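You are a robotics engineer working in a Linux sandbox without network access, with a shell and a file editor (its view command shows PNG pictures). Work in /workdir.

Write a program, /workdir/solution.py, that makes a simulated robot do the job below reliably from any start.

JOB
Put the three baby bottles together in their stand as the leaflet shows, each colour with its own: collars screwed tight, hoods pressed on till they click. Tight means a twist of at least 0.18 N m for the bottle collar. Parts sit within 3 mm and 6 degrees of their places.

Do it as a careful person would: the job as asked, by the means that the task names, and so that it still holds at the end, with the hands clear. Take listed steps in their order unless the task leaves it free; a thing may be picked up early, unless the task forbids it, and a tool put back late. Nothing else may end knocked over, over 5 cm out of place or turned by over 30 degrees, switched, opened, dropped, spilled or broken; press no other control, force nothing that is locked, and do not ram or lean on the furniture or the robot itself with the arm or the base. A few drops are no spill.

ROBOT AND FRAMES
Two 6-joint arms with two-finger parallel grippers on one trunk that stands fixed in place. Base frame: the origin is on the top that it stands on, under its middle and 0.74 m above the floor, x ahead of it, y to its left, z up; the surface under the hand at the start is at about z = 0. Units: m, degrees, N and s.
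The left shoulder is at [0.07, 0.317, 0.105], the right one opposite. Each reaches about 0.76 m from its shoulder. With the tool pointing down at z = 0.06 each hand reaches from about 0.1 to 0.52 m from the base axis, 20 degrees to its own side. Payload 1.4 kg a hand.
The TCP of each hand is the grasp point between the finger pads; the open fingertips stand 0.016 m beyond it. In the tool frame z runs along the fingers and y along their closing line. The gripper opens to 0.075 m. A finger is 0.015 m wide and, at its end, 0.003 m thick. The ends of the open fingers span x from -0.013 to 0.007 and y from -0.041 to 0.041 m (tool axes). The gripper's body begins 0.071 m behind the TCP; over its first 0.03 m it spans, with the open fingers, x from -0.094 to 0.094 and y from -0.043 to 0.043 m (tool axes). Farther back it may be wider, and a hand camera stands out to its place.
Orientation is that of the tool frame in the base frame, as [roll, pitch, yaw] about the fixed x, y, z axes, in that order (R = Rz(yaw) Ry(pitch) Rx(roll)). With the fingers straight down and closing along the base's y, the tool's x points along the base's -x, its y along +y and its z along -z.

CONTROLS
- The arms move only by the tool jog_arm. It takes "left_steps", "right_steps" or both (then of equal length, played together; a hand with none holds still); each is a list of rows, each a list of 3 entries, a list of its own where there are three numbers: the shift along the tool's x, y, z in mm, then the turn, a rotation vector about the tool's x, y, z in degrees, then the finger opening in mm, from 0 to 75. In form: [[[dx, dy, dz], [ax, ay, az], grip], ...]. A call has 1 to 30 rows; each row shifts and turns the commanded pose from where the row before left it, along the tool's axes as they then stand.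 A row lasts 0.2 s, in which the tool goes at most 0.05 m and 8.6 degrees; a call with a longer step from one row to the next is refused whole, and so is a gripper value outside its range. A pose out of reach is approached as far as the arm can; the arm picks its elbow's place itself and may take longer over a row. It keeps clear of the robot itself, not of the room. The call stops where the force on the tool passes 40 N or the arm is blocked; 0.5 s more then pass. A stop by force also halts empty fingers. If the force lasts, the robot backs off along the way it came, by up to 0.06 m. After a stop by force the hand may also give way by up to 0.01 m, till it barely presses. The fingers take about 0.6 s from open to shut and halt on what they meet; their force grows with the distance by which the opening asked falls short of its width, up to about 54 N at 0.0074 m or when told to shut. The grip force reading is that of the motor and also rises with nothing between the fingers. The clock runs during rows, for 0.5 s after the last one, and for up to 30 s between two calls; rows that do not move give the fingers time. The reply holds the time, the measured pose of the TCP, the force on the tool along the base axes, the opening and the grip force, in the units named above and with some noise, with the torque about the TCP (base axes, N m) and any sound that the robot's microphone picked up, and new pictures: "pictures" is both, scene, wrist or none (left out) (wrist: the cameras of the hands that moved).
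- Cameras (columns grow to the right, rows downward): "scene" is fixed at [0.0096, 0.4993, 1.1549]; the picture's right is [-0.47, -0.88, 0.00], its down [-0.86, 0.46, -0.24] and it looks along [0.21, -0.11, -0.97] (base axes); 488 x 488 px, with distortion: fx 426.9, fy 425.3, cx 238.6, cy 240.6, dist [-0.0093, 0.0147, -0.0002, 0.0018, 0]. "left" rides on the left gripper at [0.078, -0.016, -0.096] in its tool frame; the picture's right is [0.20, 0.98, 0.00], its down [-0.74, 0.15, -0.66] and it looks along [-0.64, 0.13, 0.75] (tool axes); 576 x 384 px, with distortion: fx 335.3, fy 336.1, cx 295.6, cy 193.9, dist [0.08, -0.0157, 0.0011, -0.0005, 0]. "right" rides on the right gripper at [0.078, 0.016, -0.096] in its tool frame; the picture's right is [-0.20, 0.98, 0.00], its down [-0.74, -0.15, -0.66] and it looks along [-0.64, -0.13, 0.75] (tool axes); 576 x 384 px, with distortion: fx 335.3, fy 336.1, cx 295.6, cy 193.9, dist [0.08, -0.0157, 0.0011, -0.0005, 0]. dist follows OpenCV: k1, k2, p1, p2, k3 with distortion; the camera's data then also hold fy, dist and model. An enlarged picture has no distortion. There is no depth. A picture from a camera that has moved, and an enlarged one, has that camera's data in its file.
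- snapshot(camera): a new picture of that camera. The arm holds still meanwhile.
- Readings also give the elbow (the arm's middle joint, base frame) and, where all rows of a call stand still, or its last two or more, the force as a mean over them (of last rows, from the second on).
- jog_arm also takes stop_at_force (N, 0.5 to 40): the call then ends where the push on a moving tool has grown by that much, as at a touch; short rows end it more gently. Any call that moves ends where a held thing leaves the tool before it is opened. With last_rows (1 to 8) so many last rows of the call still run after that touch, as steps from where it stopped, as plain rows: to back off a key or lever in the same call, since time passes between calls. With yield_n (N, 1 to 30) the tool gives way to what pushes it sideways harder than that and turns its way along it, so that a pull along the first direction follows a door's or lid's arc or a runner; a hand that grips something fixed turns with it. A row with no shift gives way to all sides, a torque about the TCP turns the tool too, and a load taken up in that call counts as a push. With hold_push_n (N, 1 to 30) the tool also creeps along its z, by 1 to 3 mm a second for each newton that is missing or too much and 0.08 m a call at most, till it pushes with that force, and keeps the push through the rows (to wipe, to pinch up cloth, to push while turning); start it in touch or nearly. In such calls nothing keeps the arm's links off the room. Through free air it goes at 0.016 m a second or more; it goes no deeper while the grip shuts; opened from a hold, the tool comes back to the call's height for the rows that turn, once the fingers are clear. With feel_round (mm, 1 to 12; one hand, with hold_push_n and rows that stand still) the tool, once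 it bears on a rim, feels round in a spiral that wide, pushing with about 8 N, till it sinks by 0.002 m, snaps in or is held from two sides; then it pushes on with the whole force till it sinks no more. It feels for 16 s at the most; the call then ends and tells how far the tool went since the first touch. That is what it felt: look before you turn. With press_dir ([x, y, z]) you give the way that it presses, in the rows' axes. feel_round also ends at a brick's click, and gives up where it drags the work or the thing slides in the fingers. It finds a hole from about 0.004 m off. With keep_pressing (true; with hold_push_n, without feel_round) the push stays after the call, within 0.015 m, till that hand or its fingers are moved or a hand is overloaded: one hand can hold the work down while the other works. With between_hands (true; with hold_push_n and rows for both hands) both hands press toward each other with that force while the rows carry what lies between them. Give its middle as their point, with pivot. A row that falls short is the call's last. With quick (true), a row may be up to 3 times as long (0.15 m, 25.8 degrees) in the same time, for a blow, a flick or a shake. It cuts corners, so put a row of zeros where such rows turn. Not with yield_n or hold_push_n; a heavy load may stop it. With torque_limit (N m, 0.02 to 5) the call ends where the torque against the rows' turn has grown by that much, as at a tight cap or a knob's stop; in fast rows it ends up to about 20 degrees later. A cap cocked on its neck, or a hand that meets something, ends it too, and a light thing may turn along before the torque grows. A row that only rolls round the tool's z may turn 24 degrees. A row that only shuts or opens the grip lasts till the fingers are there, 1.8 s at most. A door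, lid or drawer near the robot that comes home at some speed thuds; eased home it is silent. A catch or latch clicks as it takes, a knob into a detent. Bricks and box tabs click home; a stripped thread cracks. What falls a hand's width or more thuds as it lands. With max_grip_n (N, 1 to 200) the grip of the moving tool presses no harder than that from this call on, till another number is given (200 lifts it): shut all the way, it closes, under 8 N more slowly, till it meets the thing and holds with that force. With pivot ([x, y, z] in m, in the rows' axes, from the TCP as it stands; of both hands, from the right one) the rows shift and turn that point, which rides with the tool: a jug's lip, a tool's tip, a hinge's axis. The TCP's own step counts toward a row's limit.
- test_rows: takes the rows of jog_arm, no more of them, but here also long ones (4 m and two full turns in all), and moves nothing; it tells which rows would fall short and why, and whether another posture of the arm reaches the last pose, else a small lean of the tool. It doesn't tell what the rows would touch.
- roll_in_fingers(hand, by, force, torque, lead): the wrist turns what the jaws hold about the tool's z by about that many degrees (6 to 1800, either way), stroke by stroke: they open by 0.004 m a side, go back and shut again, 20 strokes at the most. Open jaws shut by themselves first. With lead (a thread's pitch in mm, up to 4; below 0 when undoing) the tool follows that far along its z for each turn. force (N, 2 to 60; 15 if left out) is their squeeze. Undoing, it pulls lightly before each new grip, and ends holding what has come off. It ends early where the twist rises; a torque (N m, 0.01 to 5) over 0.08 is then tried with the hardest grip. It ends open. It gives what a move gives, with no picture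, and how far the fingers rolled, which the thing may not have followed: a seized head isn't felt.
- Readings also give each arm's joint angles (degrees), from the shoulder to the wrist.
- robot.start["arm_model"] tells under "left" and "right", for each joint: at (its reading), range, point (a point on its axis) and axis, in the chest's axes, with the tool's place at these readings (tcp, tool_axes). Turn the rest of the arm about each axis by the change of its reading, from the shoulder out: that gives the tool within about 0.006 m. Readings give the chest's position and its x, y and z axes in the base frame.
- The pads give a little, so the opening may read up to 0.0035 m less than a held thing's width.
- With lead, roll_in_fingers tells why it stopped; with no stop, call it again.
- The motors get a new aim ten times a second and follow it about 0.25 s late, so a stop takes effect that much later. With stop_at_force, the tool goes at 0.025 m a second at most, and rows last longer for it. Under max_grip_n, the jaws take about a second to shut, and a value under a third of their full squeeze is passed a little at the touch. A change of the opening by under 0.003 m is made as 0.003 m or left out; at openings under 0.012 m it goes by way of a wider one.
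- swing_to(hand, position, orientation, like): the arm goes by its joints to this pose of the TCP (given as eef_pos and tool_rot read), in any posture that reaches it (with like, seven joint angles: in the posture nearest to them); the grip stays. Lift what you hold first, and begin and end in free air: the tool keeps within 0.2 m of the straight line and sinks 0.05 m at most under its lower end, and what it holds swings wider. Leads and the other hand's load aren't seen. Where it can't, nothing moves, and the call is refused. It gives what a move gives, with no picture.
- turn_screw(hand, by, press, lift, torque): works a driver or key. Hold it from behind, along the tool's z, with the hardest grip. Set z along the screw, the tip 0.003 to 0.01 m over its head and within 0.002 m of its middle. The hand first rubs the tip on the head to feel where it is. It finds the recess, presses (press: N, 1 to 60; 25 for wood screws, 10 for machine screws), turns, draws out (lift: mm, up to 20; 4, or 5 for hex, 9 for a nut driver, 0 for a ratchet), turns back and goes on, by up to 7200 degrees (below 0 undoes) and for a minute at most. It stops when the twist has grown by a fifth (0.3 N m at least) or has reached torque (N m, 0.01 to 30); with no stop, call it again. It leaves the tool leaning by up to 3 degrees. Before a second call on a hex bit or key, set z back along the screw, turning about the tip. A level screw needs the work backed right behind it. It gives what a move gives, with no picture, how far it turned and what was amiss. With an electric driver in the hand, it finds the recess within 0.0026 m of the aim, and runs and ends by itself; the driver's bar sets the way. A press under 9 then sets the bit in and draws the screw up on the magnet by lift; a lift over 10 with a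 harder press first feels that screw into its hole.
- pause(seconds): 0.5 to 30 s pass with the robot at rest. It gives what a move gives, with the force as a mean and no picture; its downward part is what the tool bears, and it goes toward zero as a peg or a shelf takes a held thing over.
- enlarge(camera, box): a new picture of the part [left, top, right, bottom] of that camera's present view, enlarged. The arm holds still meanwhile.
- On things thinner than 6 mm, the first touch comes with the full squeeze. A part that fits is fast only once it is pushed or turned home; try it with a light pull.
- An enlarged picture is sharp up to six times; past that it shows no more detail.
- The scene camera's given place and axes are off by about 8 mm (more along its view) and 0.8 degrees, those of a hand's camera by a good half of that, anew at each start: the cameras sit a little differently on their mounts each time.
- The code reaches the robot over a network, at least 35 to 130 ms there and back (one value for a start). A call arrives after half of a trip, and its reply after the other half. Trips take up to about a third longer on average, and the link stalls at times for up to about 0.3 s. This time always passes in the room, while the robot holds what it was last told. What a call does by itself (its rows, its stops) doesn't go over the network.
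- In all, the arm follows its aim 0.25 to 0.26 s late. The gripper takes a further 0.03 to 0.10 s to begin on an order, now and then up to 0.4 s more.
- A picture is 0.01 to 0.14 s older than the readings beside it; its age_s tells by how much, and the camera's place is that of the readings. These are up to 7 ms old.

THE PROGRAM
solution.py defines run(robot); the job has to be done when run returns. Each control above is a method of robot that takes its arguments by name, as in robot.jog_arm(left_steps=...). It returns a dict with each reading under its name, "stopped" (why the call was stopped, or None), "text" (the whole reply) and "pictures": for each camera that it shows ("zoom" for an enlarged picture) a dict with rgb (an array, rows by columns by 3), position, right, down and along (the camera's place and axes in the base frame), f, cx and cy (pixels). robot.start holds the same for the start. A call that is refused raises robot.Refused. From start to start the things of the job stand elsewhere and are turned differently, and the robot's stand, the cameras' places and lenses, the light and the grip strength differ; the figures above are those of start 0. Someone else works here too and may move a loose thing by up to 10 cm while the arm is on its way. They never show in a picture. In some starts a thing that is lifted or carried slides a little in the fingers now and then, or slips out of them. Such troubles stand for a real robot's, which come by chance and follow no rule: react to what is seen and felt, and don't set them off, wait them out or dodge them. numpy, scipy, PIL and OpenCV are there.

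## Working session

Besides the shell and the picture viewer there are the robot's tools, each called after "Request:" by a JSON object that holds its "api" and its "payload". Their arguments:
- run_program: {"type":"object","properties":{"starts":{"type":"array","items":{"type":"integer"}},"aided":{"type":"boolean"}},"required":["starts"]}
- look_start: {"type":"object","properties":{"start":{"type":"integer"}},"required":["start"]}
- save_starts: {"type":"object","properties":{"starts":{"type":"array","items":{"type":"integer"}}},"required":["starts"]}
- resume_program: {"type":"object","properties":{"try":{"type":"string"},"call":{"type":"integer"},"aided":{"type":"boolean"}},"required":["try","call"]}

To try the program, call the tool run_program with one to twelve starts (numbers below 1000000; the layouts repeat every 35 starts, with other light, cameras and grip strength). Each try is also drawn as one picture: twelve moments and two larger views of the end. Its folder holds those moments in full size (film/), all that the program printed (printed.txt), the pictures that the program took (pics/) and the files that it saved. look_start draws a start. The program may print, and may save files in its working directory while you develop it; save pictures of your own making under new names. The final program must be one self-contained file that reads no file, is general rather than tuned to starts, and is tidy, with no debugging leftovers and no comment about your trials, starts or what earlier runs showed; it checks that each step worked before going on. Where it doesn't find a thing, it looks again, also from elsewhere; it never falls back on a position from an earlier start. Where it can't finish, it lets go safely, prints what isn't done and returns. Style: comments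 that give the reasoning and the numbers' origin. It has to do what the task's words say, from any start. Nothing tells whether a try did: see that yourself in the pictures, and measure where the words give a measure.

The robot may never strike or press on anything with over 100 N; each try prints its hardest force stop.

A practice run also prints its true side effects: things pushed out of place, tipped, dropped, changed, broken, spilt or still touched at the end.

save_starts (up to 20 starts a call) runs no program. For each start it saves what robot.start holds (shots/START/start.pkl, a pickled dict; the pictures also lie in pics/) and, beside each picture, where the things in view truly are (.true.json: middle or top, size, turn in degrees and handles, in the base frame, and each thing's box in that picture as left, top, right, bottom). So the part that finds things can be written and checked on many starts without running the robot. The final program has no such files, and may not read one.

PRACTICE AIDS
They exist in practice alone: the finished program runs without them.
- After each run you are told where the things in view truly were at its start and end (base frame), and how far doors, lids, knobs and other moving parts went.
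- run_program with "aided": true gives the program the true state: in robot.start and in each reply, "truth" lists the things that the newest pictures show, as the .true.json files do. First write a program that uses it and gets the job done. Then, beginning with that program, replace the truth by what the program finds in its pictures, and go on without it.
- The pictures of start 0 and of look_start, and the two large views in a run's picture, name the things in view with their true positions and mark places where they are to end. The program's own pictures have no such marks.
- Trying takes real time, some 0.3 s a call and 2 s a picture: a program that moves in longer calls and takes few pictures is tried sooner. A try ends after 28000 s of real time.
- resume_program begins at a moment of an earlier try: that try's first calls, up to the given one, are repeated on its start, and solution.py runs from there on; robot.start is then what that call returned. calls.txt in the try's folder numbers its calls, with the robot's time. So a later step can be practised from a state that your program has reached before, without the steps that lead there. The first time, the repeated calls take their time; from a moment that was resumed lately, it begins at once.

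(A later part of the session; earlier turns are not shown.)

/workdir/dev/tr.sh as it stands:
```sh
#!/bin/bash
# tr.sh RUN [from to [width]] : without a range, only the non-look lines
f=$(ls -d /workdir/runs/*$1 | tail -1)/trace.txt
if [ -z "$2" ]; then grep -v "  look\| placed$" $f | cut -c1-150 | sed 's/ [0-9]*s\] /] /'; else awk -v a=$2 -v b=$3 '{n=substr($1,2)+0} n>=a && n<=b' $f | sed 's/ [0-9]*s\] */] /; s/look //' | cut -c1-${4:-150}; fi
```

Request:
{"api": "run_program", "payload": {"starts": [5,6,7,8,9,10,11,12,14,15,16,17]}}

```text
start 5: the program ran to its end; ended at 1741 s after 997 calls; force stops 0; side effects: none; picture: runs/041_start5/film.png
truly, at the start (base frame, m): bottle stand middle [0.416, -0.289, 0.016], turned -37.0 degrees; baby bottle middle [0.395, 0.11, 0.063], turned 78.0 degrees; bottle vent middle [0.193, 0.133, 0.012], turned -157.0 degrees; bottle teat middle [0.169, -0.017, 0.019], turned 136.0 degrees; baby bottle middle [0.512, -0.02, 0.063], turned -125.0 degrees; bottle vent middle [0.545, 0.248, 0.012], turned -85.0 degrees; bottle teat middle [0.339, 0.016, 0.027], turned 35.0 degrees; baby bottle middle [0.31, 0.111, 0.063], turned 120.0 degrees; bottle vent middle [0.415, 0.202, 0.017], turned 2.0 degrees; bottle teat middle [0.428, 0.018, 0.027], turned -90.0 degrees; bottle collar middle [0.548, -0.502, 0.019], turned -1.0 degrees; teat hood middle [0.356, -0.581, 0.032], turned -167.0 degrees; bottle collar middle [0.203, -0.607, 0.019], turned 88.0 degrees; teat hood middle [0.445, -0.566, 0.032], turned 3.0 degrees; bottle collar middle [0.399, -0.655, 0.022], turned -2.0 degrees; teat hood middle [0.198, -0.445, 0.028], turned 82.0 degrees
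truly, at the end (base frame, m): bottle stand middle [0.418, -0.291, 0.016], turned -37.0 degrees; baby bottle middle [0.348, -0.238, 0.064], turned -76.0 degrees; baby bottle middle [0.418, -0.291, 0.064], turned -167.0 degrees; bottle teat middle [0.347, -0.238, 0.146], turned 161.0 degrees; baby bottle middle [0.489, -0.343, 0.064], turned 27.0 degrees; bottle vent middle [0.347, -0.238, 0.09], turned 0.0 degrees; bottle collar middle [0.348, -0.238, 0.12], turned -117.0 degrees; teat hood middle [0.418, -0.291, 0.15], turned 27.0 degrees; bottle collar middle [0.489, -0.343, 0.12], turned -91.0 degrees; drip dish middle [0.095, 0.465, 0.023], turned -90.0 degrees; drying board middle [0.055, 0.51, 0.004], turned -90.0 degrees; yellow towel middle [0.284, 0.496, 0.015], its own corners [[0.179, 0.369, 0.001], [0.37, 0.378, 0.002], [0.381, 0.619, 0.001], [0.188, 0.613, 0.001]], 33% lying open; drying board middle [0.377, -0.565, 0.004], turned -87.0 degrees
149 dropped bottle on purpose
341 dropped vent on purpose
END [6.0, 6.0, 6.0] MB 237 troubles 9 calls 997 robot 1741 wall 2428 cpu 137

start 6: the program ran to its end; ended at 4822 s after 2433 calls; force stops 1, the hardest at 40 N; side effects: none; picture: runs/041_start6/film.png
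truly, at the start (base frame, m): bottle stand middle [0.356, 0.161, 0.016], turned -15.0 degrees; baby bottle middle [0.309, 0.604, 0.063], turned 172.0 degrees; bottle vent middle [0.144, 0.442, 0.016], turned -39.0 degrees; bottle teat middle [0.22, 0.522, 0.027], turned -142.0 degrees; baby bottle middle [0.43, 0.565, 0.063], turned -180.0 degrees; bottle vent middle [0.321, 0.485, 0.02], turned 79.0 degrees; bottle teat middle [0.293, 0.404, 0.027], turned -121.0 degrees; baby bottle middle [0.22, 0.626, 0.063], turned 13.0 degrees; bottle vent middle [0.442, 0.382, 0.017], turned 167.0 degrees; bottle teat middle [0.546, 0.491, 0.019], turned 38.0 degrees; bottle collar middle [0.365, -0.01, 0.022], turned -61.0 degrees; teat hood middle [0.3, -0.192, 0.032], turned -6.0 degrees; bottle collar middle [0.24, 0.031, 0.022], turned 24.0 degrees; teat hood middle [0.464, -0.182, 0.032], turned -51.0 degrees; bottle collar middle [0.501, -0.06, 0.019], turned -103.0 degrees; teat hood middle [0.175, -0.143, 0.032], turned -175.0 degrees
truly, at the end (base frame, m): bottle stand middle [0.357, 0.161, 0.016], turned -15.0 degrees; baby bottle middle [0.271, 0.183, 0.064], turned 126.0 degrees; bottle teat middle [0.272, 0.183, 0.147], turned 125.0 degrees; baby bottle middle [0.357, 0.161, 0.064], turned 129.0 degrees; bottle vent middle [0.272, 0.183, 0.091], turned 73.0 degrees; baby bottle middle [0.442, 0.138, 0.064], turned -100.0 degrees; bottle vent middle [0.357, 0.161, 0.09], turned -30.0 degrees; bottle collar middle [0.73, 0.855, 0.026], turned -101.0 degrees; teat hood middle [0.3, -0.192, 0.032], turned -6.0 degrees; bottle collar middle [0.357, 0.161, 0.12], turned -97.0 degrees; teat hood middle [0.357, 0.161, 0.15], turned -24.0 degrees; bottle collar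 middle [0.442, 0.138, 0.12], turned 163.0 degrees; teat hood middle [0.442, 0.138, 0.15], turned -67.0 degrees; drying board middle [0.315, 0.511, 0.022], turned -88.0 degrees
121 dropped bottle on purpose
459 dropped collar on purpose
END [6.0, 4.0, 6.0] MB 259 troubles 34 calls 2433 robot 4822 wall 4683 cpu 457

start 7: the program ran to its end; ended at 1526 s after 882 calls; force stops 0; side effects: none; picture: runs/041_start7/film.png
truly, at the start (base frame, m): bottle stand middle [0.313, 0.235, 0.016], turned 113.0 degrees; baby bottle middle [0.334, 0.604, 0.063], turned 26.0 degrees; bottle vent middle [0.214, 0.533, 0.016], turned -19.0 degrees; bottle teat middle [0.199, 0.459, 0.023], turned 100.0 degrees; baby bottle middle [0.448, 0.737, 0.026], turned 179.0 degrees; bottle vent middle [0.41, 0.529, 0.022], turned -7.0 degrees; bottle teat middle [0.41, 0.583, 0.027], turned -93.0 degrees; baby bottle middle [0.104, 0.532, 0.055], turned 23.0 degrees; bottle vent middle [0.53, 0.525, 0.016], turned 63.0 degrees; bottle teat middle [0.321, 0.434, 0.027], turned 82.0 degrees; bottle collar middle [0.539, -0.209, 0.018], turned -167.0 degrees; teat hood middle [0.355, 0.04, 0.03], turned -149.0 degrees; bottle collar middle [0.23, 0.006, 0.022], turned 161.0 degrees; teat hood middle [0.42, -0.099, 0.032], turned 126.0 degrees; bottle collar middle [0.401, -0.216, 0.02], turned 54.0 degrees; teat hood middle [0.151, -0.08, 0.024], turned -127.0 degrees
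truly, at the end (base frame, m): bottle stand middle [0.313, 0.235, 0.016], turned 113.0 degrees; baby bottle middle [0.348, 0.155, 0.064], turned -69.0 degrees; bottle vent middle [0.348, 0.155, 0.09], turned 147.0 degrees; baby bottle middle [0.313, 0.236, 0.064], turned -174.0 degrees; bottle vent middle [0.313, 0.236, 0.09], turned 72.0 degrees; baby bottle middle [0.279, 0.316, 0.064], turned -47.0 degrees; bottle collar middle [0.348, 0.155, 0.12], turned 161.0 degrees; teat hood middle [0.348, 0.155, 0.15], turned -176.0 degrees; bottle collar middle [0.313, 0.236, 0.12], turned 107.0 degrees; teat hood middle [0.313, 0.236, 0.15], turned 170.0 degrees; bottle collar middle [0.279, 0.316, 0.12], turned -107.0 degrees; teat hood middle [0.279, 0.316, 0.15], turned -64.0 degrees; drying board middle [0.375, 0.535, 0.022], turned -90.0 degrees
172 dropped bottle on purpose
178 the yellow bottle has slipped
END [6.0, 6.0, 6.0] MB 233 troubles 6 calls 882 robot 1526 wall 2189 cpu 120

start 8: the program ran to its end; ended at 1571 s after 774 calls; force stops 0; side effects: none; picture: runs/041_start8/film.png
truly, at the start (base frame, m): bottle stand middle [0.39, 0.202, 0.016], turned -125.0 degrees; baby bottle middle [0.397, 0.63, 0.063], turned 106.0 degrees; bottle vent middle [0.185, 0.44, 0.012], turned 27.0 degrees; bottle teat middle [0.061, 0.556, 0.019], turned -73.0 degrees; baby bottle middle [0.504, 0.619, 0.063], turned 125.0 degrees; bottle vent middle [0.347, 0.513, 0.02], turned -171.0 degrees; bottle teat middle [0.391, 0.397, 0.022], turned -168.0 degrees; baby bottle middle [0.12, 0.51, 0.026], turned 92.0 degrees; bottle vent middle [0.46, 0.525, 0.02], turned -7.0 degrees; bottle teat middle [0.471, 0.404, 0.024], turned -18.0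 degrees; bottle collar middle [0.335, -0.109, 0.022], turned -13.0 degrees; teat hood middle [0.408, -0.128, 0.032], turned -174.0 degrees; bottle collar middle [0.228, -0.017, 0.022], turned -48.0 degrees; teat hood middle [0.554, -0.148, 0.03], turned -63.0 degrees; bottle collar middle [0.363, 0.012, 0.022], turned -109.0 degrees; teat hood middle [0.244, -0.131, 0.032], turned -69.0 degrees
truly, at the end (base frame, m): bottle stand middle [0.391, 0.202, 0.016], turned -125.0 degrees; baby bottle middle [0.441, 0.274, 0.064], turned 65.0 degrees; baby bottle middle [0.392, 0.202, 0.064], turned 82.0 degrees; bottle vent middle [0.408, 0.244, 0.021], turned -55.0 degrees; bottle teat middle [0.465, 0.202, 0.014], turned 122.0 degrees; baby bottle middle [0.342, 0.129, 0.064], turned -72.0 degrees; bottle vent middle [0.441, 0.274, 0.09], turned -32.0 degrees; bottle collar middle [0.441, 0.274, 0.12], turned -83.0 degrees; teat hood middle [0.441, 0.274, 0.15], turned -121.0 degrees; bottle collar middle [0.228, -0.016, 0.022], turned -48.0 degrees; teat hood middle [0.554, -0.148, 0.03], turned -63.0 degrees; bottle collar middle [0.342, 0.129, 0.12], turned 82.0 degrees; teat hood middle [0.342, 0.129, 0.15], turned -35.0 degrees; drying board middle [0.376, 0.536, 0.022], turned -90.0 degrees
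186 the right arm was stopped in row 17 (right hand): the held thing left the tool; t
209 the right arm was stopped in row 5 (right hand): the held thing left the tool; th
END [2.0, 6.0, 6.0] MB 393 troubles 37 calls 774 robot 1571 wall 2131 cpu 291

start 9: the program ran to its end; ended at 1553 s after 868 calls; force stops 0; side effects: none; picture: runs/041_start9/film.png
truly, at the start (base frame, m): bottle stand middle [0.418, -0.152, 0.016], turned 85.0 degrees; baby bottle middle [0.394, 0.231, 0.063], turned -40.0 degrees; bottle vent middle [0.191, 0.071, 0.017], turned 118.0 degrees; bottle teat middle [0.292, 0.31, 0.023], turned 79.0 degrees; baby bottle middle [0.499, 0.282, 0.063], turned 132.0 degrees; bottle vent middle [0.337, 0.123, 0.02], turned 58.0 degrees; bottle teat middle [0.339, 0.044, 0.024], turned -81.0 degrees; baby bottle middle [0.218, 0.377, 0.026], turned 178.0 degrees; bottle vent middle [0.48, 0.174, 0.02], turned 110.0 degrees; bottle teat middle [0.495, 0.073, 0.027], turned -52.0 degrees; bottle collar middle [0.493, -0.344, 0.022], turned -134.0 degrees; teat hood middle [0.329, -0.487, 0.032], turned -169.0 degrees; bottle collar middle [0.167, -0.389, 0.014], turned -116.0 degrees; teat hood middle [0.391, -0.581, 0.029], turned -83.0 degrees; bottle collar middle [0.354, -0.367, 0.022], turned 30.0 degrees; teat hood middle [0.256, -0.36, 0.032], turned -87.0 degrees
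truly, at the end (base frame, m): bottle stand middle [0.418, -0.152, 0.016], turned 85.0 degrees; baby bottle middle [0.41, -0.239, 0.064], turned -46.0 degrees; bottle vent middle [0.419, -0.151, 0.09], turned 48.0 degrees; bottle teat middle [0.426, -0.063, 0.146], turned -79.0 degrees; baby bottle middle [0.419, -0.151, 0.064], turned 80.0 degrees; bottle vent middle [0.411, -0.239, 0.09], turned 104.0 degrees; bottle teat middle [0.419, -0.151, 0.146], turned 22.0 degrees; baby bottle middle [0.427, -0.064, 0.064], turned 58.0 degrees; bottle vent middle [0.426, -0.064, 0.09], turned 80.0 degrees; bottle teat middle [0.411, -0.239, 0.146], turned -103.0 degrees; bottle collar middle [0.41, -0.239, 0.12], turned 144.0 degrees; teat hood middle [0.41, -0.239, 0.15], turned -135.0 degrees; bottle collar middle [0.419, -0.151, 0.12], turned -110.0 degrees; teat hood middle [0.419, -0.151, 0.15], turned 10.0 degrees; bottle collar middle [0.427, -0.064, 0.12], turned -10.0 degrees; teat hood middle [0.427, -0.064, 0.15], turned -22.0 degrees
162 dropped bottle on purpose
167 the pink bottle does not lie in the fingers as it did
END [6.0, 6.0, 6.0] MB 229 troubles 5 calls 868 robot 1553 wall 2247 cpu 96

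start 10: the program ran to its end; ended at 5727 s after 2650 calls; force stops 0; side effects: feeder collar yellow on the floor; picture: runs/041_start10/film.png
truly, at the start (base frame, m): bottle stand middle [0.376, -0.027, 0.016], turned -121.0 degrees; baby bottle middle [0.396, 0.362, 0.063], turned -155.0 degrees; bottle vent middle [0.167, 0.317, 0.012], turned 7.0 degrees; bottle teat middle [0.214, 0.207, 0.024], turned 124.0 degrees; baby bottle middle [0.518, 0.406, 0.063], turned 53.0 degrees; bottle vent middle [0.371, 0.44, 0.012], turned 94.0 degrees; bottle teat middle [0.551, 0.327, 0.023], turned 133.0 degrees; baby bottle middle [0.298, 0.358, 0.063], turned -175.0 degrees; bottle vent middle [0.44, 0.25, 0.02], turned -91.0 degrees; bottle teat middle [0.363, 0.231, 0.027], turned 170.0 degrees; bottle collar middle [0.446, -0.249, 0.022], turned -99.0 degrees; teat hood middle [0.394, -0.441, 0.032], turned -48.0 degrees; bottle collar middle [0.274, -0.361, 0.022], turned -65.0 degrees; teat hood middle [0.531, -0.423, 0.032], turned -27.0 degrees; bottle collar middle [0.479, -0.341, 0.022], turned 113.0 degrees; teat hood middle [0.305, -0.474, 0.032], turned 64.0 degrees
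truly, at the end (base frame, m): bottle stand middle [0.376, -0.027, 0.016], turned -121.0 degrees; baby bottle middle [0.422, 0.049, 0.064], turned 158.0 degrees; bottle vent middle [0.331, -0.102, 0.091], turned 144.0 degrees; baby bottle middle [0.377, -0.026, 0.064], turned -55.0 degrees; bottle teat middle [0.331, -0.103, 0.147], turned 86.0 degrees; baby bottle middle [0.331, -0.103, 0.064], turned 88.0 degrees; bottle collar middle [0.422, 0.049, 0.12], turned 163.0 degrees; teat hood middle [0.422, 0.049, 0.15], turned 1.0 degrees; bottle collar middle [0.377, -0.026, 0.12], turned -24.0 degrees; teat hood middle [0.377, -0.026, 0.15], turned 24.0 degrees; teat hood middle [0.305, -0.474, 0.032], turned 64.0 degrees; drip dish middle [0.095, 0.665, 0.023], turned -90.0 degrees; wooden knob middle [0.008, 0.665, 0.028], turned -90.0 degrees; drying board middle [0.055, 0.71, 0.004], turned -90.0 degrees; drying board middle [0.368, -0.377, 0.004], turned -78.0 degrees; yellow towel middle [0.284, 0.696, 0.015], its own corners [[0.179, 0.569, 0.001], [0.37, 0.578, 0.002], [0.381, 0.819, 0.001], [0.188, 0.813, 0.001]], 33% lying open
285 dropped teat on purpose
454 dropped collar on purpose
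END [6.0, 6.0, 4.0] MB 266 troubles 34 calls 2650 robot 5727 wall 5300 cpu 634

start 11: the program ran to its end; ended at 1495 s after 888 calls; force stops 0; side effects: none; picture: runs/041_start11/film.png
truly, at the start (base frame, m): bottle stand middle [0.354, -0.032, 0.016], turned 65.0 degrees; baby bottle middle [0.317, 0.387, 0.063], turned 102.0 degrees; baby bottle middle [0.452, 0.334, 0.063], turned -166.0 degrees; bottle vent middle [0.375, 0.273, 0.05], turned -90.0 degrees; bottle teat middle [0.426, 0.215, 0.027], turned -175.0 degrees; baby bottle middle [0.257, 0.177, 0.063], turned 80.0 degrees; bottle vent middle [0.514, 0.257, 0.02], turned 15.0 degrees; bottle teat middle [0.551, 0.356, 0.023], turned -17.0 degrees; bottle collar middle [0.381, -0.288, 0.022], turned -19.0 degrees; teat hood middle [0.375, -0.478, 0.03], turned 2.0 degrees; bottle collar middle [0.215, -0.348, 0.022], turned -116.0 degrees; teat hood middle [0.468, -0.34, 0.032], turned -83.0 degrees; bottle collar middle [0.383, -0.374, 0.022], turned 37.0 degrees; teat hood middle [0.285, -0.445, 0.032], turned -136.0 degrees; drying board middle [0.375, 0.285, 0.022], turned -90.0 degrees; drying board middle [0.361, -0.351, 0.004], turned -79.0 degrees
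truly, at the end (base frame, m): bottle stand middle [0.354, -0.032, 0.016], turned 65.0 degrees; baby bottle middle [0.317, -0.111, 0.064], turned 14.0 degrees; bottle teat middle [0.354, -0.031, 0.146], turned 157.0 degrees; baby bottle middle [0.392, 0.047, 0.064], turned -12.0 degrees; bottle vent middle [0.393, 0.047, 0.09], turned 15.0 degrees; bottle teat middle [0.392, 0.048, 0.146], turned -81.0 degrees; bottle collar middle [0.317, -0.111, 0.12], turned 120.0 degrees; teat hood middle [0.317, -0.111, 0.15], turned 97.0 degrees; bottle collar middle [0.354, -0.032, 0.12], turned 96.0 degrees; teat hood middle [0.354, -0.032, 0.15], turned 171.0 degrees; bottle collar middle [0.392, 0.047, 0.12], turned -32.0 degrees; drip dish middle [0.095, 0.665, 0.023], turned -90.0 degrees; wooden knob middle [0.008, 0.665, 0.028], turned -90.0 degrees; drying board middle [0.055, 0.71, 0.004], turned -90.0 degrees; drip grid middle [0.095, 0.762, 0.017], turned -90.0 degrees; yellow towel middle [0.284, 0.696, 0.015], its own corners [[0.179, 0.569, 0.001], [0.37, 0.578, 0.002], [0.381, 0.819, 0.001], [0.188, 0.813, 0.001]], 33% lying open
162 dropped bottle on purpose
446 dropped collar on purpose
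END [6.0, 6.0, 6.0] MB 240 troubles 3 calls 888 robot 1495 wall 2168 cpu 99

start 12: the program ran to its end; ended at 1626 s after 948 calls; force stops 0; side effects: none; picture: runs/041_start12/film.png
truly, at the start (base frame, m): bottle stand middle [0.35, 0.293, 0.016], turned 158.0 degrees; baby bottle middle [0.34, 0.79, 0.026], turned -174.0 degrees; bottle vent middle [0.184, 0.695, 0.012], turned -19.0 degrees; bottle teat middle [0.237, 0.478, 0.027], turned -62.0 degrees; baby bottle middle [0.617, 0.709, 0.026], turned -84.0 degrees; bottle vent middle [0.486, 0.446, 0.017], turned 133.0 degrees; bottle teat middle [0.333, 0.549, 0.027], turned -100.0 degrees; baby bottle middle [0.26, 0.699, 0.063], turned -62.0 degrees; bottle vent middle [0.417, 0.709, 0.016], turned -17.0 degrees; bottle teat middle [0.544, 0.576, 0.024], turned -74.0 degrees; bottle collar middle [0.408, -0.17, 0.022], turned 95.0 degrees; teat hood middle [0.314, -0.18, 0.032], turned -91.0 degrees; bottle collar middle [0.23, 0.002, 0.022], turned -173.0 degrees; bottle collar middle [0.344, -0.049, 0.022], turned 119.0 degrees; teat hood middle [0.198, -0.102, 0.028], turned 58.0 degrees; drying board middle [0.375, 0.585, 0.022], turned -90.0 degrees
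truly, at the end (base frame, m): bottle stand middle [0.351, 0.293, 0.016], turned 158.0 degrees; baby bottle middle [0.433, 0.259, 0.064], turned 85.0 degrees; bottle vent middle [0.352, 0.294, 0.09], turned 176.0 degrees; baby bottle middle [0.351, 0.293, 0.064], turned -45.0 degrees; bottle collar middle [0.433, 0.259, 0.12], turned 158.0 degrees; teat hood middle [0.433, 0.259, 0.15], turned -22.0 degrees; bottle collar middle [0.351, 0.293, 0.12], turned 137.0 degrees; teat hood middle [0.351, 0.293, 0.15], turned -120.0 degrees; bottle collar middle [0.27, 0.327, 0.12], turned 77.0 degrees; teat hood middle [0.27, 0.327, 0.15], turned -139.0 degrees; drying board middle [0.377, 0.582, 0.022], turned -90.0 degrees
231 dropped vent on purpose
394 dropped teat on purpose
END [6.0, 6.0, 6.0] MB 249 troubles 3 calls 948 robot 1626 wall 2328 cpu 114

start 14: the program ran to its end; ended at 9055 s after 4412 calls; force stops 0; side effects: feeder bottle pink on the floor; picture: runs/041_start14/film.png
truly, at the start (base frame, m): bottle stand middle [0.4, -0.225, 0.016], turned -39.0 degrees; baby bottle middle [0.419, 0.285, 0.026], turned -4.0 degrees; bottle vent middle [0.103, 0.129, 0.012], turned -26.0 degrees; baby bottle middle [0.514, 0.148, 0.063], turned 78.0 degrees; bottle vent middle [0.427, 0.114, 0.02], turned 151.0 degrees; bottle teat middle [0.404, -0.051, 0.023], turned 167.0 degrees; baby bottle middle [0.304, 0.128, 0.063], turned -146.0 degrees; bottle vent middle [0.494, 0.227, 0.017], turned 31.0 degrees; bottle teat middle [0.483, -0.025, 0.027], turned -87.0 degrees; bottle collar middle [0.464, -0.609, 0.022], turned 30.0 degrees; teat hood middle [0.491, -0.436, 0.032], turned 118.0 degrees; bottle collar middle [0.148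, -0.651, 0.014], turned -19.0 degrees; teat hood middle [0.33, -0.684, 0.028], turned -165.0 degrees; bottle collar middle [0.379, -0.515, 0.022], turned 56.0 degrees; teat hood middle [0.274, -0.567, 0.032], turned 77.0 degrees; drying board middle [0.375, 0.085, 0.022], turned -90.0 degrees
truly, at the end (base frame, m): bottle stand middle [0.401, -0.225, 0.016], turned -39.0 degrees; bottle teat middle [0.299, 0.016, 0.027], turned -55.0 degrees; baby bottle middle [0.401, -0.224, 0.064], turned -2.0 degrees; bottle vent middle [0.199, -0.196, 0.012], turned -137.0 degrees; baby bottle middle [0.47, -0.281, 0.064], turned 139.0 degrees; bottle collar middle [0.464, -0.609, 0.022], turned 30.0 degrees; teat hood middle [0.491, -0.436, 0.032], turned 118.0 degrees; teat hood middle [0.4, -0.209, 0.15], turned -65.0 degrees; bottle collar middle [0.47, -0.281, 0.12], turned -16.0 degrees; teat hood middle [0.47, -0.281, 0.15], turned 119.0 degrees; wooden knob middle [0.008, 0.465, 0.028], turned -90.0 degrees; drying board middle [0.055, 0.51, 0.004], turned -90.0 degrees; yellow towel middle [0.284, 0.496, 0.015], its own corners [[0.179, 0.369, 0.001], [0.37, 0.378, 0.002], [0.381, 0.619, 0.001], [0.188, 0.613, 0.001]], 33% lying open; drying board middle [0.375, -0.544, 0.004], turned -90.0 degrees
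149 dropped bottle on purpose
240 no pink bottle found
END [5.0, 1.0, 6.0] MB 325 troubles 67 calls 4412 robot 9055 wall 7844 cpu 884

start 15: the program ran to its end; ended at 2237 s after 1221 calls; force stops 0; side effects: none; picture: runs/041_start15/film.png
truly, at the start (base frame, m): bottle stand middle [0.322, 0.112, 0.016], turned 165.0 degrees; baby bottle middle [0.494, 0.563, 0.063], turned -166.0 degrees; bottle vent middle [0.232, 0.633, 0.016], turned -150.0 degrees; bottle teat middle [0.18, 0.385, 0.023], turned 22.0 degrees; baby bottle middle [0.477, 0.482, 0.063], turned 156.0 degrees; bottle vent middle [0.338, 0.506, 0.02], turned -11.0 degrees; bottle teat middle [0.295, 0.384, 0.027], turned -64.0 degrees; baby bottle middle [0.097, 0.573, 0.026], turned 72.0 degrees; bottle vent middle [0.263, 0.493, 0.02], turned 40.0 degrees; bottle teat middle [0.373, 0.38, 0.027], turned -174.0 degrees; teat hood middle [0.328, -0.244, 0.032], turned 136.0 degrees; bottle collar middle [0.218, -0.132, 0.022], turned -125.0 degrees; teat hood middle [0.452, -0.176, 0.032], turned -71.0 degrees; bottle collar middle [0.318, -0.121, 0.022], turned 70.0 degrees; teat hood middle [0.154, -0.252, 0.028], turned -64.0 degrees; drying board middle [0.32, 0.491, 0.022], turned -102.0 degrees
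truly, at the end (base frame, m): bottle stand middle [0.323, 0.113, 0.016], turned 165.0 degrees; baby bottle middle [0.409, 0.09, 0.064], turned 105.0 degrees; baby bottle middle [0.323, 0.113, 0.064], turned 26.0 degrees; bottle vent middle [0.409, 0.09, 0.09], turned 142.0 degrees; baby bottle middle [0.238, 0.135, 0.064], turned -43.0 degrees; bottle vent middle [0.323, 0.113, 0.09], turned -4.0 degrees; bottle teat middle [0.323, 0.113, 0.146], turned 113.0 degrees; bottle collar middle [0.409, 0.09, 0.12], turned -87.0 degrees; teat hood middle [0.409, 0.09, 0.15], turned 102.0 degrees; bottle collar middle [0.323, 0.113, 0.12], turned -105.0 degrees; teat hood middle [0.323, 0.113, 0.15], turned -19.0 degrees; bottle collar middle [0.238, 0.135, 0.12], turned -2.0 degrees; teat hood middle [0.238, 0.135, 0.15], turned 68.0 degrees; drying board middle [0.325, 0.485, 0.022], turned -103.0 degrees; drip dish middle [0.045, 0.865, 0.023], turned -90.0 degrees; drying board middle [0.312, -0.138, 0.004], turned -89.0 degrees
119 dropped bottle on purpose
329 dropped vent on purpose
END [6.0, 6.0, 6.0] MB 311 troubles 8 calls 1221 robot 2237 wall 2918 cpu 154

start 16: the program ran to its end; ended at 1722 s after 924 calls; force stops 0; side effects: none; picture: runs/041_start16/film.png
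truly, at the start (base frame, m): bottle stand middle [0.384, -0.101, 0.016], turned 13.0 degrees; baby bottle middle [0.367, 0.394, 0.063], turned -89.0 degrees; bottle teat middle [0.277, 0.36, 0.027], turned -43.0 degrees; baby bottle middle [0.462, 0.392, 0.063], turned -30.0 degrees; bottle vent middle [0.389, 0.292, 0.02], turned 6.0 degrees; bottle teat middle [0.436, 0.164, 0.019], turned -153.0 degrees; baby bottle middle [0.156, 0.178, 0.055], turned 127.0 degrees; bottle vent middle [0.375, 0.447, 0.016], turned -134.0 degrees; bottle teat middle [0.523, 0.307, 0.027], turned 90.0 degrees; bottle collar middle [0.448, -0.289, 0.022], turned -114.0 degrees; teat hood middle [0.328, -0.475, 0.03], turned 28.0 degrees; bottle collar middle [0.299, -0.325, 0.022], turned 177.0 degrees; teat hood middle [0.475, -0.375, 0.032], turned -171.0 degrees; bottle collar middle [0.477, -0.48, 0.019], turned 54.0 degrees; teat hood middle [0.202, -0.441, 0.029], turned 23.0 degrees; drying board middle [0.368, 0.329, 0.022], turned -89.0 degrees
truly, at the end (base frame, m): bottle stand middle [0.385, -0.102, 0.016], turned 13.0 degrees; baby bottle middle [0.3, -0.122, 0.064], turned 146.0 degrees; bottle vent middle [0.471, -0.082, 0.09], turned 13.0 degrees; bottle teat middle [0.385, -0.101, 0.146], turned -42.0 degrees; baby bottle middle [0.385, -0.101, 0.064], turned -124.0 degrees; bottle vent middle [0.3, -0.122, 0.09], turned 33.0 degrees; bottle teat middle [0.471, -0.082, 0.146], turned 142.0 degrees; baby bottle middle [0.471, -0.081, 0.064], turned -38.0 degrees; bottle vent middle [0.386, -0.101, 0.09], turned 34.0 degrees; bottle collar middle [0.3, -0.122, 0.12], turned 169.0 degrees; teat hood middle [0.3, -0.122, 0.15], turned 139.0 degrees; bottle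 collar middle [0.385, -0.101, 0.12], turned 10.0 degrees; teat hood middle [0.385, -0.101, 0.15], turned -136.0 degrees; bottle collar middle [0.471, -0.081, 0.12], turned 54.0 degrees; teat hood middle [0.471, -0.081, 0.15], turned -172.0 degrees; drip dish middle [0.095, 0.665, 0.023], turned -90.0 degrees
158 dropped bottle on purpose
287 the beige teat is no longer where it was
END [6.0, 6.0, 6.0] MB 237 troubles 5 calls 924 robot 1722 wall 2337 cpu 126

start 17: the program ran to its end; ended at 1845 s after 1021 calls; force stops 0; side effects: none; picture: runs/041_start17/film.png
truly, at the start (base frame, m): bottle stand middle [0.347, 0.172, 0.016], turned -180.0 degrees; baby bottle middle [0.441, 0.477, 0.063], turned -100.0 degrees; bottle vent middle [0.311, 0.438, 0.02], turned -98.0 degrees; bottle teat middle [0.158, 0.409, 0.019], turned 33.0 degrees; baby bottle middle [0.622, 0.484, 0.026], turned -82.0 degrees; bottle vent middle [0.447, 0.301, 0.02], turned -41.0 degrees; bottle teat middle [0.324, 0.335, 0.027], turned 77.0 degrees; baby bottle middle [0.292, 0.585, 0.026], turned 6.0 degrees; bottle vent middle [0.454, 0.374, 0.02], turned 20.0 degrees; bottle teat middle [0.527, 0.295, 0.027], turned -19.0 degrees; bottle collar middle [0.529, -0.218, 0.022], turned 62.0 degrees; teat hood middle [0.388, -0.333, 0.032], turned -35.0 degrees; teat hood middle [0.477, -0.332, 0.032], turned -19.0 degrees; bottle collar middle [0.368, -0.11, 0.019], turned 167.0 degrees; teat hood middle [0.222, -0.345, 0.029], turned 142.0 degrees; drying board middle [0.383, -0.245, 0.004], turned -91.0 degrees
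truly, at the end (base frame, m): bottle stand middle [0.347, 0.171, 0.016], turned -180.0 degrees; baby bottle middle [0.436, 0.172, 0.064], turned -168.0 degrees; baby bottle middle [0.348, 0.172, 0.064], turned -138.0 degrees; baby bottle middle [0.26, 0.171, 0.064], turned -55.0 degrees; bottle collar middle [0.436, 0.172, 0.12], turned -21.0 degrees; teat hood middle [0.436, 0.172, 0.15], turned -43.0 degrees; bottle collar middle [0.348, 0.172, 0.12], turned 23.0 degrees; teat hood middle [0.348, 0.172, 0.15], turned 163.0 degrees; bottle collar middle [0.26, 0.171, 0.12], turned 128.0 degrees; teat hood middle [0.26, 0.171, 0.15], turned 108.0 degrees; drip dish middle [0.095, 0.765, 0.023], turned -90.0 degrees; wooden knob middle [0.008, 0.765, 0.028], turned -90.0 degrees; drying board middle [0.383, 0.394, 0.022], turned -93.0 degrees; drying board middle [0.055, 0.81, 0.004], turned -90.0 degrees; drying board middle [0.381, -0.263, 0.004], turned -95.0 degrees; yellow towel middle [0.284, 0.796, 0.015], its own corners [[0.179, 0.669, 0.001], [0.37, 0.678, 0.002], [0.381, 0.919, 0.001], [0.188, 0.913, 0.001]], 33% lying open
265 dropped vent on purpose
385 the left arm was stopped in row 3 (left hand): the held thing left the tool; the 
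END [6.0, 6.0, 6.0] MB 236 troubles 4 calls 1021 robot 1845 wall 2478 cpu 152
```

```bash
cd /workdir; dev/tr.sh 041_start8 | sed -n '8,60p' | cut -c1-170
```

```text
[149] let_go off [ 0.96  0.   -0.7 ] F [1.3 0.  6.3] 
[154] sits True [ 0.32 -0.07  0.12] tilt 2.5
[156] grip yellow bottle [0.1  0.51 0.03] axis [-1.   -0.04  0.02] left lean 95 h 68 q [ 85.  -9. 133.  56.  -6. -97.] 2.5s
[165] set_down yellow bottle
[170] let_go off [0. 0. 0.] F [ 1.  -0.4  1.5] stopped in row 3 (left hand): the force on the too
[175] grip yellow bottle [0.15 0.12 0.03] axis [ 0.92 -0.39 -0.02] right lean 55 h 68 q [ 59.  42.  81.  62. -36.  80.] 0.4s
[185] put yellow bottle lean 55 open 0.0507 q [ 61.  21. 107.  -0.  18.  13.]
[186] trouble: the right arm was stopped in row 17 (right hand): the held thing left the tool; the commanded pose is now the measured one
[189] back_out [0.33 0.13 0.14]
[190] back_out [0.33 0.13 0.19]
[196] sits False [ 0.18 -0.22 -0.02] tilt 0.0
[198] grip yellow bottle [0.19 0.21 0.03] axis [-0.87  0.49  0.01] right lean -115 h 68 q [ 63.  51.  61.  56. -25.  93.] 2.3s
[209] trouble: the right arm was stopped in row 5 (right hand): the held thing left the tool; the commanded pose is now the measured one
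[219] grip yellow bottle [0.21 0.25 0.03] axis [-0.91  0.41  0.01] right lean 105 h 68 q [ 74.  51.  55.  52. -13. -81.] 2.7s
[231] set_down yellow bottle
[236] let_go off [0. 0. 0.] F [0.3 0.1 1.7] stopped in row 3 (right hand): the force on the to
[241] grip yellow bottle [ 0.24 -0.3   0.03] axis [-0.  1. -0.] right lean 55 h 68 q [ 35.   9. 133.  60.  28. -50.] 0.4s
[250] put yellow bottle lean 55 open 0.0509 q [ 52.  20. 108.  -1. -15. -12.]
[267] let_go off [ 0.68 -0.5   0.29] F [ 0.  -1.   1.1] 
[273] sits True [ 1.46  0.15 -0.47] tilt 1.8
[275] grip blue vent [0.34 0.53 0.03] axis [-0.27  0.94  0.2 ] left lean 70 h 75 q [ 51.  33.  85.  66.   7. -55.] 0.3s
[285] put blue vent lean 69 open 0.0353 q [  9.  -3. 125.  32.  66.  63.]
[290] DROP blue vent [-0.01  0.04  0.  ] [ 0.12 -0.01  0.99]
[290] trouble: dropped vent on purpose
[295] grip blue vent [0.46 0.51 0.02] axis [ 0.13 -0.97  0.19] left lean 70 h 75 q [ 18.  37.  79.  62.  -9. 100.] 0.3s
[305] put blue vent lean 68 open 0.0354 q [ 18.  -2. 128.  11.  59.  42.]
[313] let_go off [-0.08  0.86  8.4 ] F [-1.5 -1.5 -0.6] 
[318] sits True [ 0.98  0.41 -1.04] tilt 2.3
[320] grip blue vent [0.19 0.42 0.02] axis [ 0.49 -0.85  0.2 ] left lean 55 h 75 q [  7.  -7. 143.  54. -22.  65.] 0.3s
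[331] put blue vent lean 52 open 0.0349 q [-46. -19. 131.  25. -35. -34.]
[343] let_go off [-1.14  1.06  9.93] F [-0.4 -1.6  2.2] 
[348] sits True [ 0.11 -0.62 -0.42] tilt 0.4
[354] trouble: no grip on the blue vent, and no way to push it
[357] trouble: no grip on the blue vent, and no way to push it
[360] trouble: no grip on the blue vent, and no way to push it
[363] trouble: no grip on the blue vent, and no way to push it
[366] trouble: no grip on the blue vent, and no way to push it
[369] trouble: no grip on the blue vent, and no way to push it
[372] trouble: no grip on the blue vent, and no way to push it
[375] trouble: no grip on the blue vent, and no way to push it
[378] trouble: no grip on the blue vent, and no way to push it
[381] trouble: no grip on the blue vent, and no way to push it
[384] trouble: no grip on the blue vent, and no way to push it
[387] trouble: no grip on the blue vent, and no way to push it
[390] trouble: no grip on the blue vent, and no way to push it
[393] trouble: no grip on the blue vent, and no way to push it
[396] trouble: no grip on the blue vent, and no way to push it
[399] grip beige teat [0.39 0.4  0.01] axis [ 0.01 -0.25  0.97] left lean 25 h 31 q [ 15.  15. 107.  56.  11.  92.] 0.2s
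[408] put beige teat lean 25 open 0.0104 q [-4.  8. 89. 57. -2. -4.]
[413] DROP beige teat [-0.02 -0.05  0.  ] [-0.17  0.04  0.98]
[413] trouble: dropped teat on purpose
[417] grip beige teat [0.47 0.41 0.01] axis [ 0.01 -0.35  0.94] left lean 25 h 31 q [11. 34. 81. 67.  5. 99.] 0.2s
[429] put beige teat lean 24 open 0.0102 q [-31.  -3. 100.  59.  -1.  -6.]
```

```bash
cd /workdir; for s in 5 6 7 9 10 11 12 14 15 16 17; do echo "== $s"; dev/tr.sh 041_start$s | grep "trouble\|nudge\|SNUG\|tap" | sed 's/trouble: //' | cut -c1-110 | awk '{k=$0; sub(/^\[[0-9]*\] /,"",k); if(k!=p) print; p=k}'; done
```

```text
== 5
[149] dropped bottle on purpose
[341] dropped vent on purpose
[418] dropped teat on purpose
[459] grip SNUG beige teat [ 0.39 -0.2   0.02] axis [ 0.15  0.8  -0.58] right lean 95 h 31 q [ 37.  41.  86.  
[469] the grip on the beige teat failed at 21 mm
[476] nudge beige teat [ 0.39 -0.2   0.02] axis [ 0.16  0.79 -0.59] right from [ 0.43 -0.25  0.03] to [ 0.38 -
[494] the beige teat is no longer where it was
[504] the fingers do not get down round the beige teat
== 6
[121] dropped bottle on purpose
[459] dropped collar on purpose
[492] grip SNUG pink collar [0.25 0.12 0.02] axis [ 0.01  0.04 -1.  ] right lean 140 h 5 q [ 47.  44.  83.  53
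[495] the pink collar is no longer where it was
[524] grip SNUG pink collar [0.24 0.12 0.02] axis [ 0.03  0.05 -1.  ] right lean 140 h 5 q [ 47.  42.  86.  50
[527] the pink collar is no longer where it was
[538] grip SNUG pink collar [0.25 0.12 0.02] axis [ 0.01  0.04 -1.  ] right lean 140 h 5 q [ 47.  46.  78.  59
[569] the left arm was stopped in row 16 (left hand): the held thing left the tool; the commanded pose is now 
[633] no pink collar found
[1378] dropped hood on purpose
[1504] no pink collar found
== 7
[172] dropped bottle on purpose
[178] the yellow bottle has slipped
[261] dropped vent on purpose
[338] dropped teat on purpose
[377] the left arm was stopped in row 5 (left hand): the held thing left the tool; the commanded pose is now t
[384] the beige teat does not lie in the fingers as it did
== 9
[162] dropped bottle on purpose
[167] the pink bottle does not lie in the fingers as it did
[323] dropped vent on purpose
[363] the grip on the beige teat failed at 10 mm
[779] dropped hood on purpose
== 10
[285] dropped teat on purpose
[454] dropped collar on purpose
[520] no yellow collar found
== 11
[162] dropped bottle on purpose
[446] dropped collar on purpose
[749] dropped hood on purpose
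== 12
[231] dropped vent on purpose
[394] dropped teat on purpose
[402] nudge beige teat [0.31 0.38 0.02] axis [-0.11 -0.99 -0.09] left from [0.27 0.38 0.03] to [0.33 0.39 0.03
[412] grip SNUG beige teat [0.36 0.39 0.01] axis [ 0.55 -0.72 -0.42] left lean 115 h 31 q [ 10.  26. 100.  62.
[512] dropped collar on purpose
[553] nudge pink collar [0.43 0.4  0.01] axis [-0.01  0.01 -1.  ] left from [0.47 0.43 0.03] to [0.41 0.4  0.0
== 14
[149] dropped bottle on purpose
[240] no pink bottle found
[1127] dropped vent on purpose
[1478] dropped hood on purpose
[1520] the green hood is no longer where it was
[1584] no green hood found
[2469] no pink bottle found
[3472] no green hood found
== 15
[119] dropped bottle on purpose
[329] dropped vent on purpose
[338] nudge blue vent [0.38 0.05 0.01] axis [ 0.5  -0.87 -0.01] right from [0.38 0.04 0.03] to [ 0.37 -0.01  0
[474] dropped collar on purpose
[552] the right arm was out of reach
[559] nudge green collar [ 0.13 -0.21  0.03] axis [-0.83  0.55 -0.02] left from [ 0.13 -0.2   0.06] to [ 0.17 
[573] nudge green collar [ 0.12 -0.21  0.03] axis [-0.83  0.56 -0.01] right from [ 0.13 -0.21  0.06] to [ 0.17
[591] the left arm was out of reach
[598] nudge green collar [ 0.12 -0.21  0.03] axis [-0.83  0.56  0.01] left from [ 0.13 -0.21  0.06] to [ 0.17 
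[612] nudge green collar [ 0.12 -0.22  0.03] axis [-0.83  0.56 -0.  ] left from [ 0.13 -0.21  0.06] to [ 0.17 
[624] nudge green collar [ 0.12 -0.22  0.03] axis [-0.85  0.53 -0.01] right from [ 0.12 -0.22  0.06] to [ 0.16
[639] nudge green collar [ 0.12 -0.22  0.03] axis [-0.85  0.53 -0.01] left from [ 0.13 -0.22  0.06] to [ 0.16 
[653] nudge green collar [ 0.11 -0.22  0.03] axis [-0.86  0.52  0.04] right from [ 0.11 -0.22  0.06] to [ 0.15
[667] nudge green collar [ 0.12 -0.22  0.03] axis [-0.86  0.51 -0.  ] left from [ 0.13 -0.21  0.06] to [ 0.16 
[686] the right arm was out of reach
[693] nudge green collar [ 0.13 -0.21  0.03] axis [-0.86  0.51  0.01] left from [ 0.13 -0.2   0.06] to [ 0.17 
[707] grip SNUG green collar [ 0.13 -0.21  0.03] axis [-0.87  0.48  0.06] right lean 75 h 14 q [ 81.  -8. 140.
[712] the right arm was out of reach
[717] nudge green collar [ 0.13 -0.21  0.03] axis [-0.88  0.47  0.05] left from [ 0.13 -0.2   0.06] to [ 0.17 
[732] the green collar is no longer where it was
== 16
[158] dropped bottle on purpose
[287] the beige teat is no longer where it was
[363] dropped teat on purpose
[372] nudge beige teat [ 0.51 -0.15  0.01] axis [-0.55  0.75 -0.37] right from [ 0.54 -0.14  0.03] to [ 0.49 -
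[382] nudge beige teat [ 0.49 -0.16  0.01] axis [-0.16  0.92 -0.36] right from [ 0.52 -0.13  0.03] to [ 0.48 -
[392] nudge beige teat [ 0.45 -0.17  0.01] axis [-0.07  0.93 -0.36] right from [ 0.52 -0.14  0.03] to [ 0.43 -
[404] nudge beige teat [ 0.43 -0.18  0.01] axis [-0.01  0.93 -0.38] right from [ 0.46 -0.15  0.03] to [ 0.43 -
[416] nudge beige teat [ 0.42 -0.19  0.01] axis [ 0.35  0.85 -0.4 ] right from [ 0.46 -0.18  0.03] to [ 0.4  -
[428] nudge beige teat [ 0.39 -0.19  0.01] axis [ 0.43  0.83 -0.35] right from [ 0.4  -0.16  0.03] to [ 0.39 -
[438] nudge beige teat [ 0.39 -0.16  0.01] axis [ 0.71 -0.55 -0.44] right from [ 0.42 -0.15  0.03] to [ 0.38 -
[462] the right arm was stopped in row 1 (right hand): the held thing left the tool; the commanded pose is now
[833] dropped hood on purpose
== 17
[265] dropped vent on purpose
[385] the left arm was stopped in row 3 (left hand): the held thing left the tool; the commanded pose is now t
[437] dropped collar on purpose
[487] nudge green collar [ 0.53 -0.09  0.01] axis [ 0.02  0.   -1.  ] left from [ 0.55 -0.05  0.02] to [ 0.51 
[800] dropped hood on purpose
[897] nudge green hood [0.2  0.24 0.03] axis [ 0.79 -0.61 -0.01] left from [0.19 0.19 0.03] to [0.19 0.25 0.03
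```

```bash
cd /workdir; python3 dev/lk.py 041_start8 354 357 360 363 366 369 -n 3; cp v/a.png v/b.png;  python3 dev/lk.py 041_start14 1478 1484 1500 1510 1516 1520 1524 1528 1532 -n 3; dev/tr.sh 041_start14 1470 1530 170
```

```text
[1473] r  watch<pick gh*89/9
[1473] put green hood lean 25 open 0.0513 q [13.  2. 96. 57.  1.  1.]
[1478] DROP green hood [0.01 0.01 0.  ] [ 0.04 -0.32  0.95]
[1478] trouble: dropped hood on purpose
[1483] r  inspect<find pc97/3 yh89/10
[1483] grip yellow hood [ 0.27 -0.57  0.03] axis [0.02 0.   1.  ] right lean 25 h 28 q [-51.   5. 121.  30.   1.  -1.] 0.4s
[1485] r  check<pick pc93/10 yh85/6
[1488] r  check<pick pc84/4 yh90/10
[1493] r  watch<pick yh*90/8 pc94/10
[1493] put yellow hood lean 25 open 0.0508 q [ 4. 16. 81. 59.  6. 12.]
[1495] r  watch<line_up yh*84/8 ph81/5 yc82/3
[1497] r  watch<line_up yh*83/8 ph80/6 yc82/4
[1500] r  watch<line_up yh*81/8 ph87/10 yc84/5
[1503] r  watch<line_up yh*79/8 ph88/10 yc90/5
[1505] let_go off [ 2.53 -0.3  -0.38] F [0.8 0.4 9.2] 
[1508] r  sits<accept ph78/5 yh63/6
[1508] sits True [-0.4   1.19  1.5 ] tilt 2.2
[1508] yellow hood placed
[1509] r  sits<accept ph80/5 yh62/6
[1511] r  inspect<sits yr85/5 ph84/4 gc80/4 gh38/9! yh78/10 gb40/7! yb72/10
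[1513] r  inspect<sits yr77/6 gc82/4 yh77/10 gh67/10 yb64/10 gb68/8
[1513] sits False [-2.34  5.45  2.76] tilt 6.2
[1513] grip green hood [ 0.4  -0.22  0.15] axis [-0.03  0.1   0.99] left lean 50 h 38 q [-55.  39.  59.  26.   6.   3.] 7.5s
[1516] l  check<pick yh77/6 gh42/3?
[1520] l  check<pick pc86/10 gc84/6 yh0/3? gh20/10! yb93/3 -green hood
[1520] trouble: the green hood is no longer where it was
[1523] l  find pr82/5 gr91/6 yr90/6 gc44/9! yh90/8 yb74/10 gb75/10
[1525] l  find pr87/7 gr93/6 yr89/3 yh78/9 gc53/8 gb75/10 yb65/5
[1527] l  find pr91/10 gr93/5 ph88/10 bv95/6 yh72/8 gc53/8 gb79/10
[1529] l  find pr88/10 gr94/7 ph91/10 gc54/6 bt96/6 gb73/10
```

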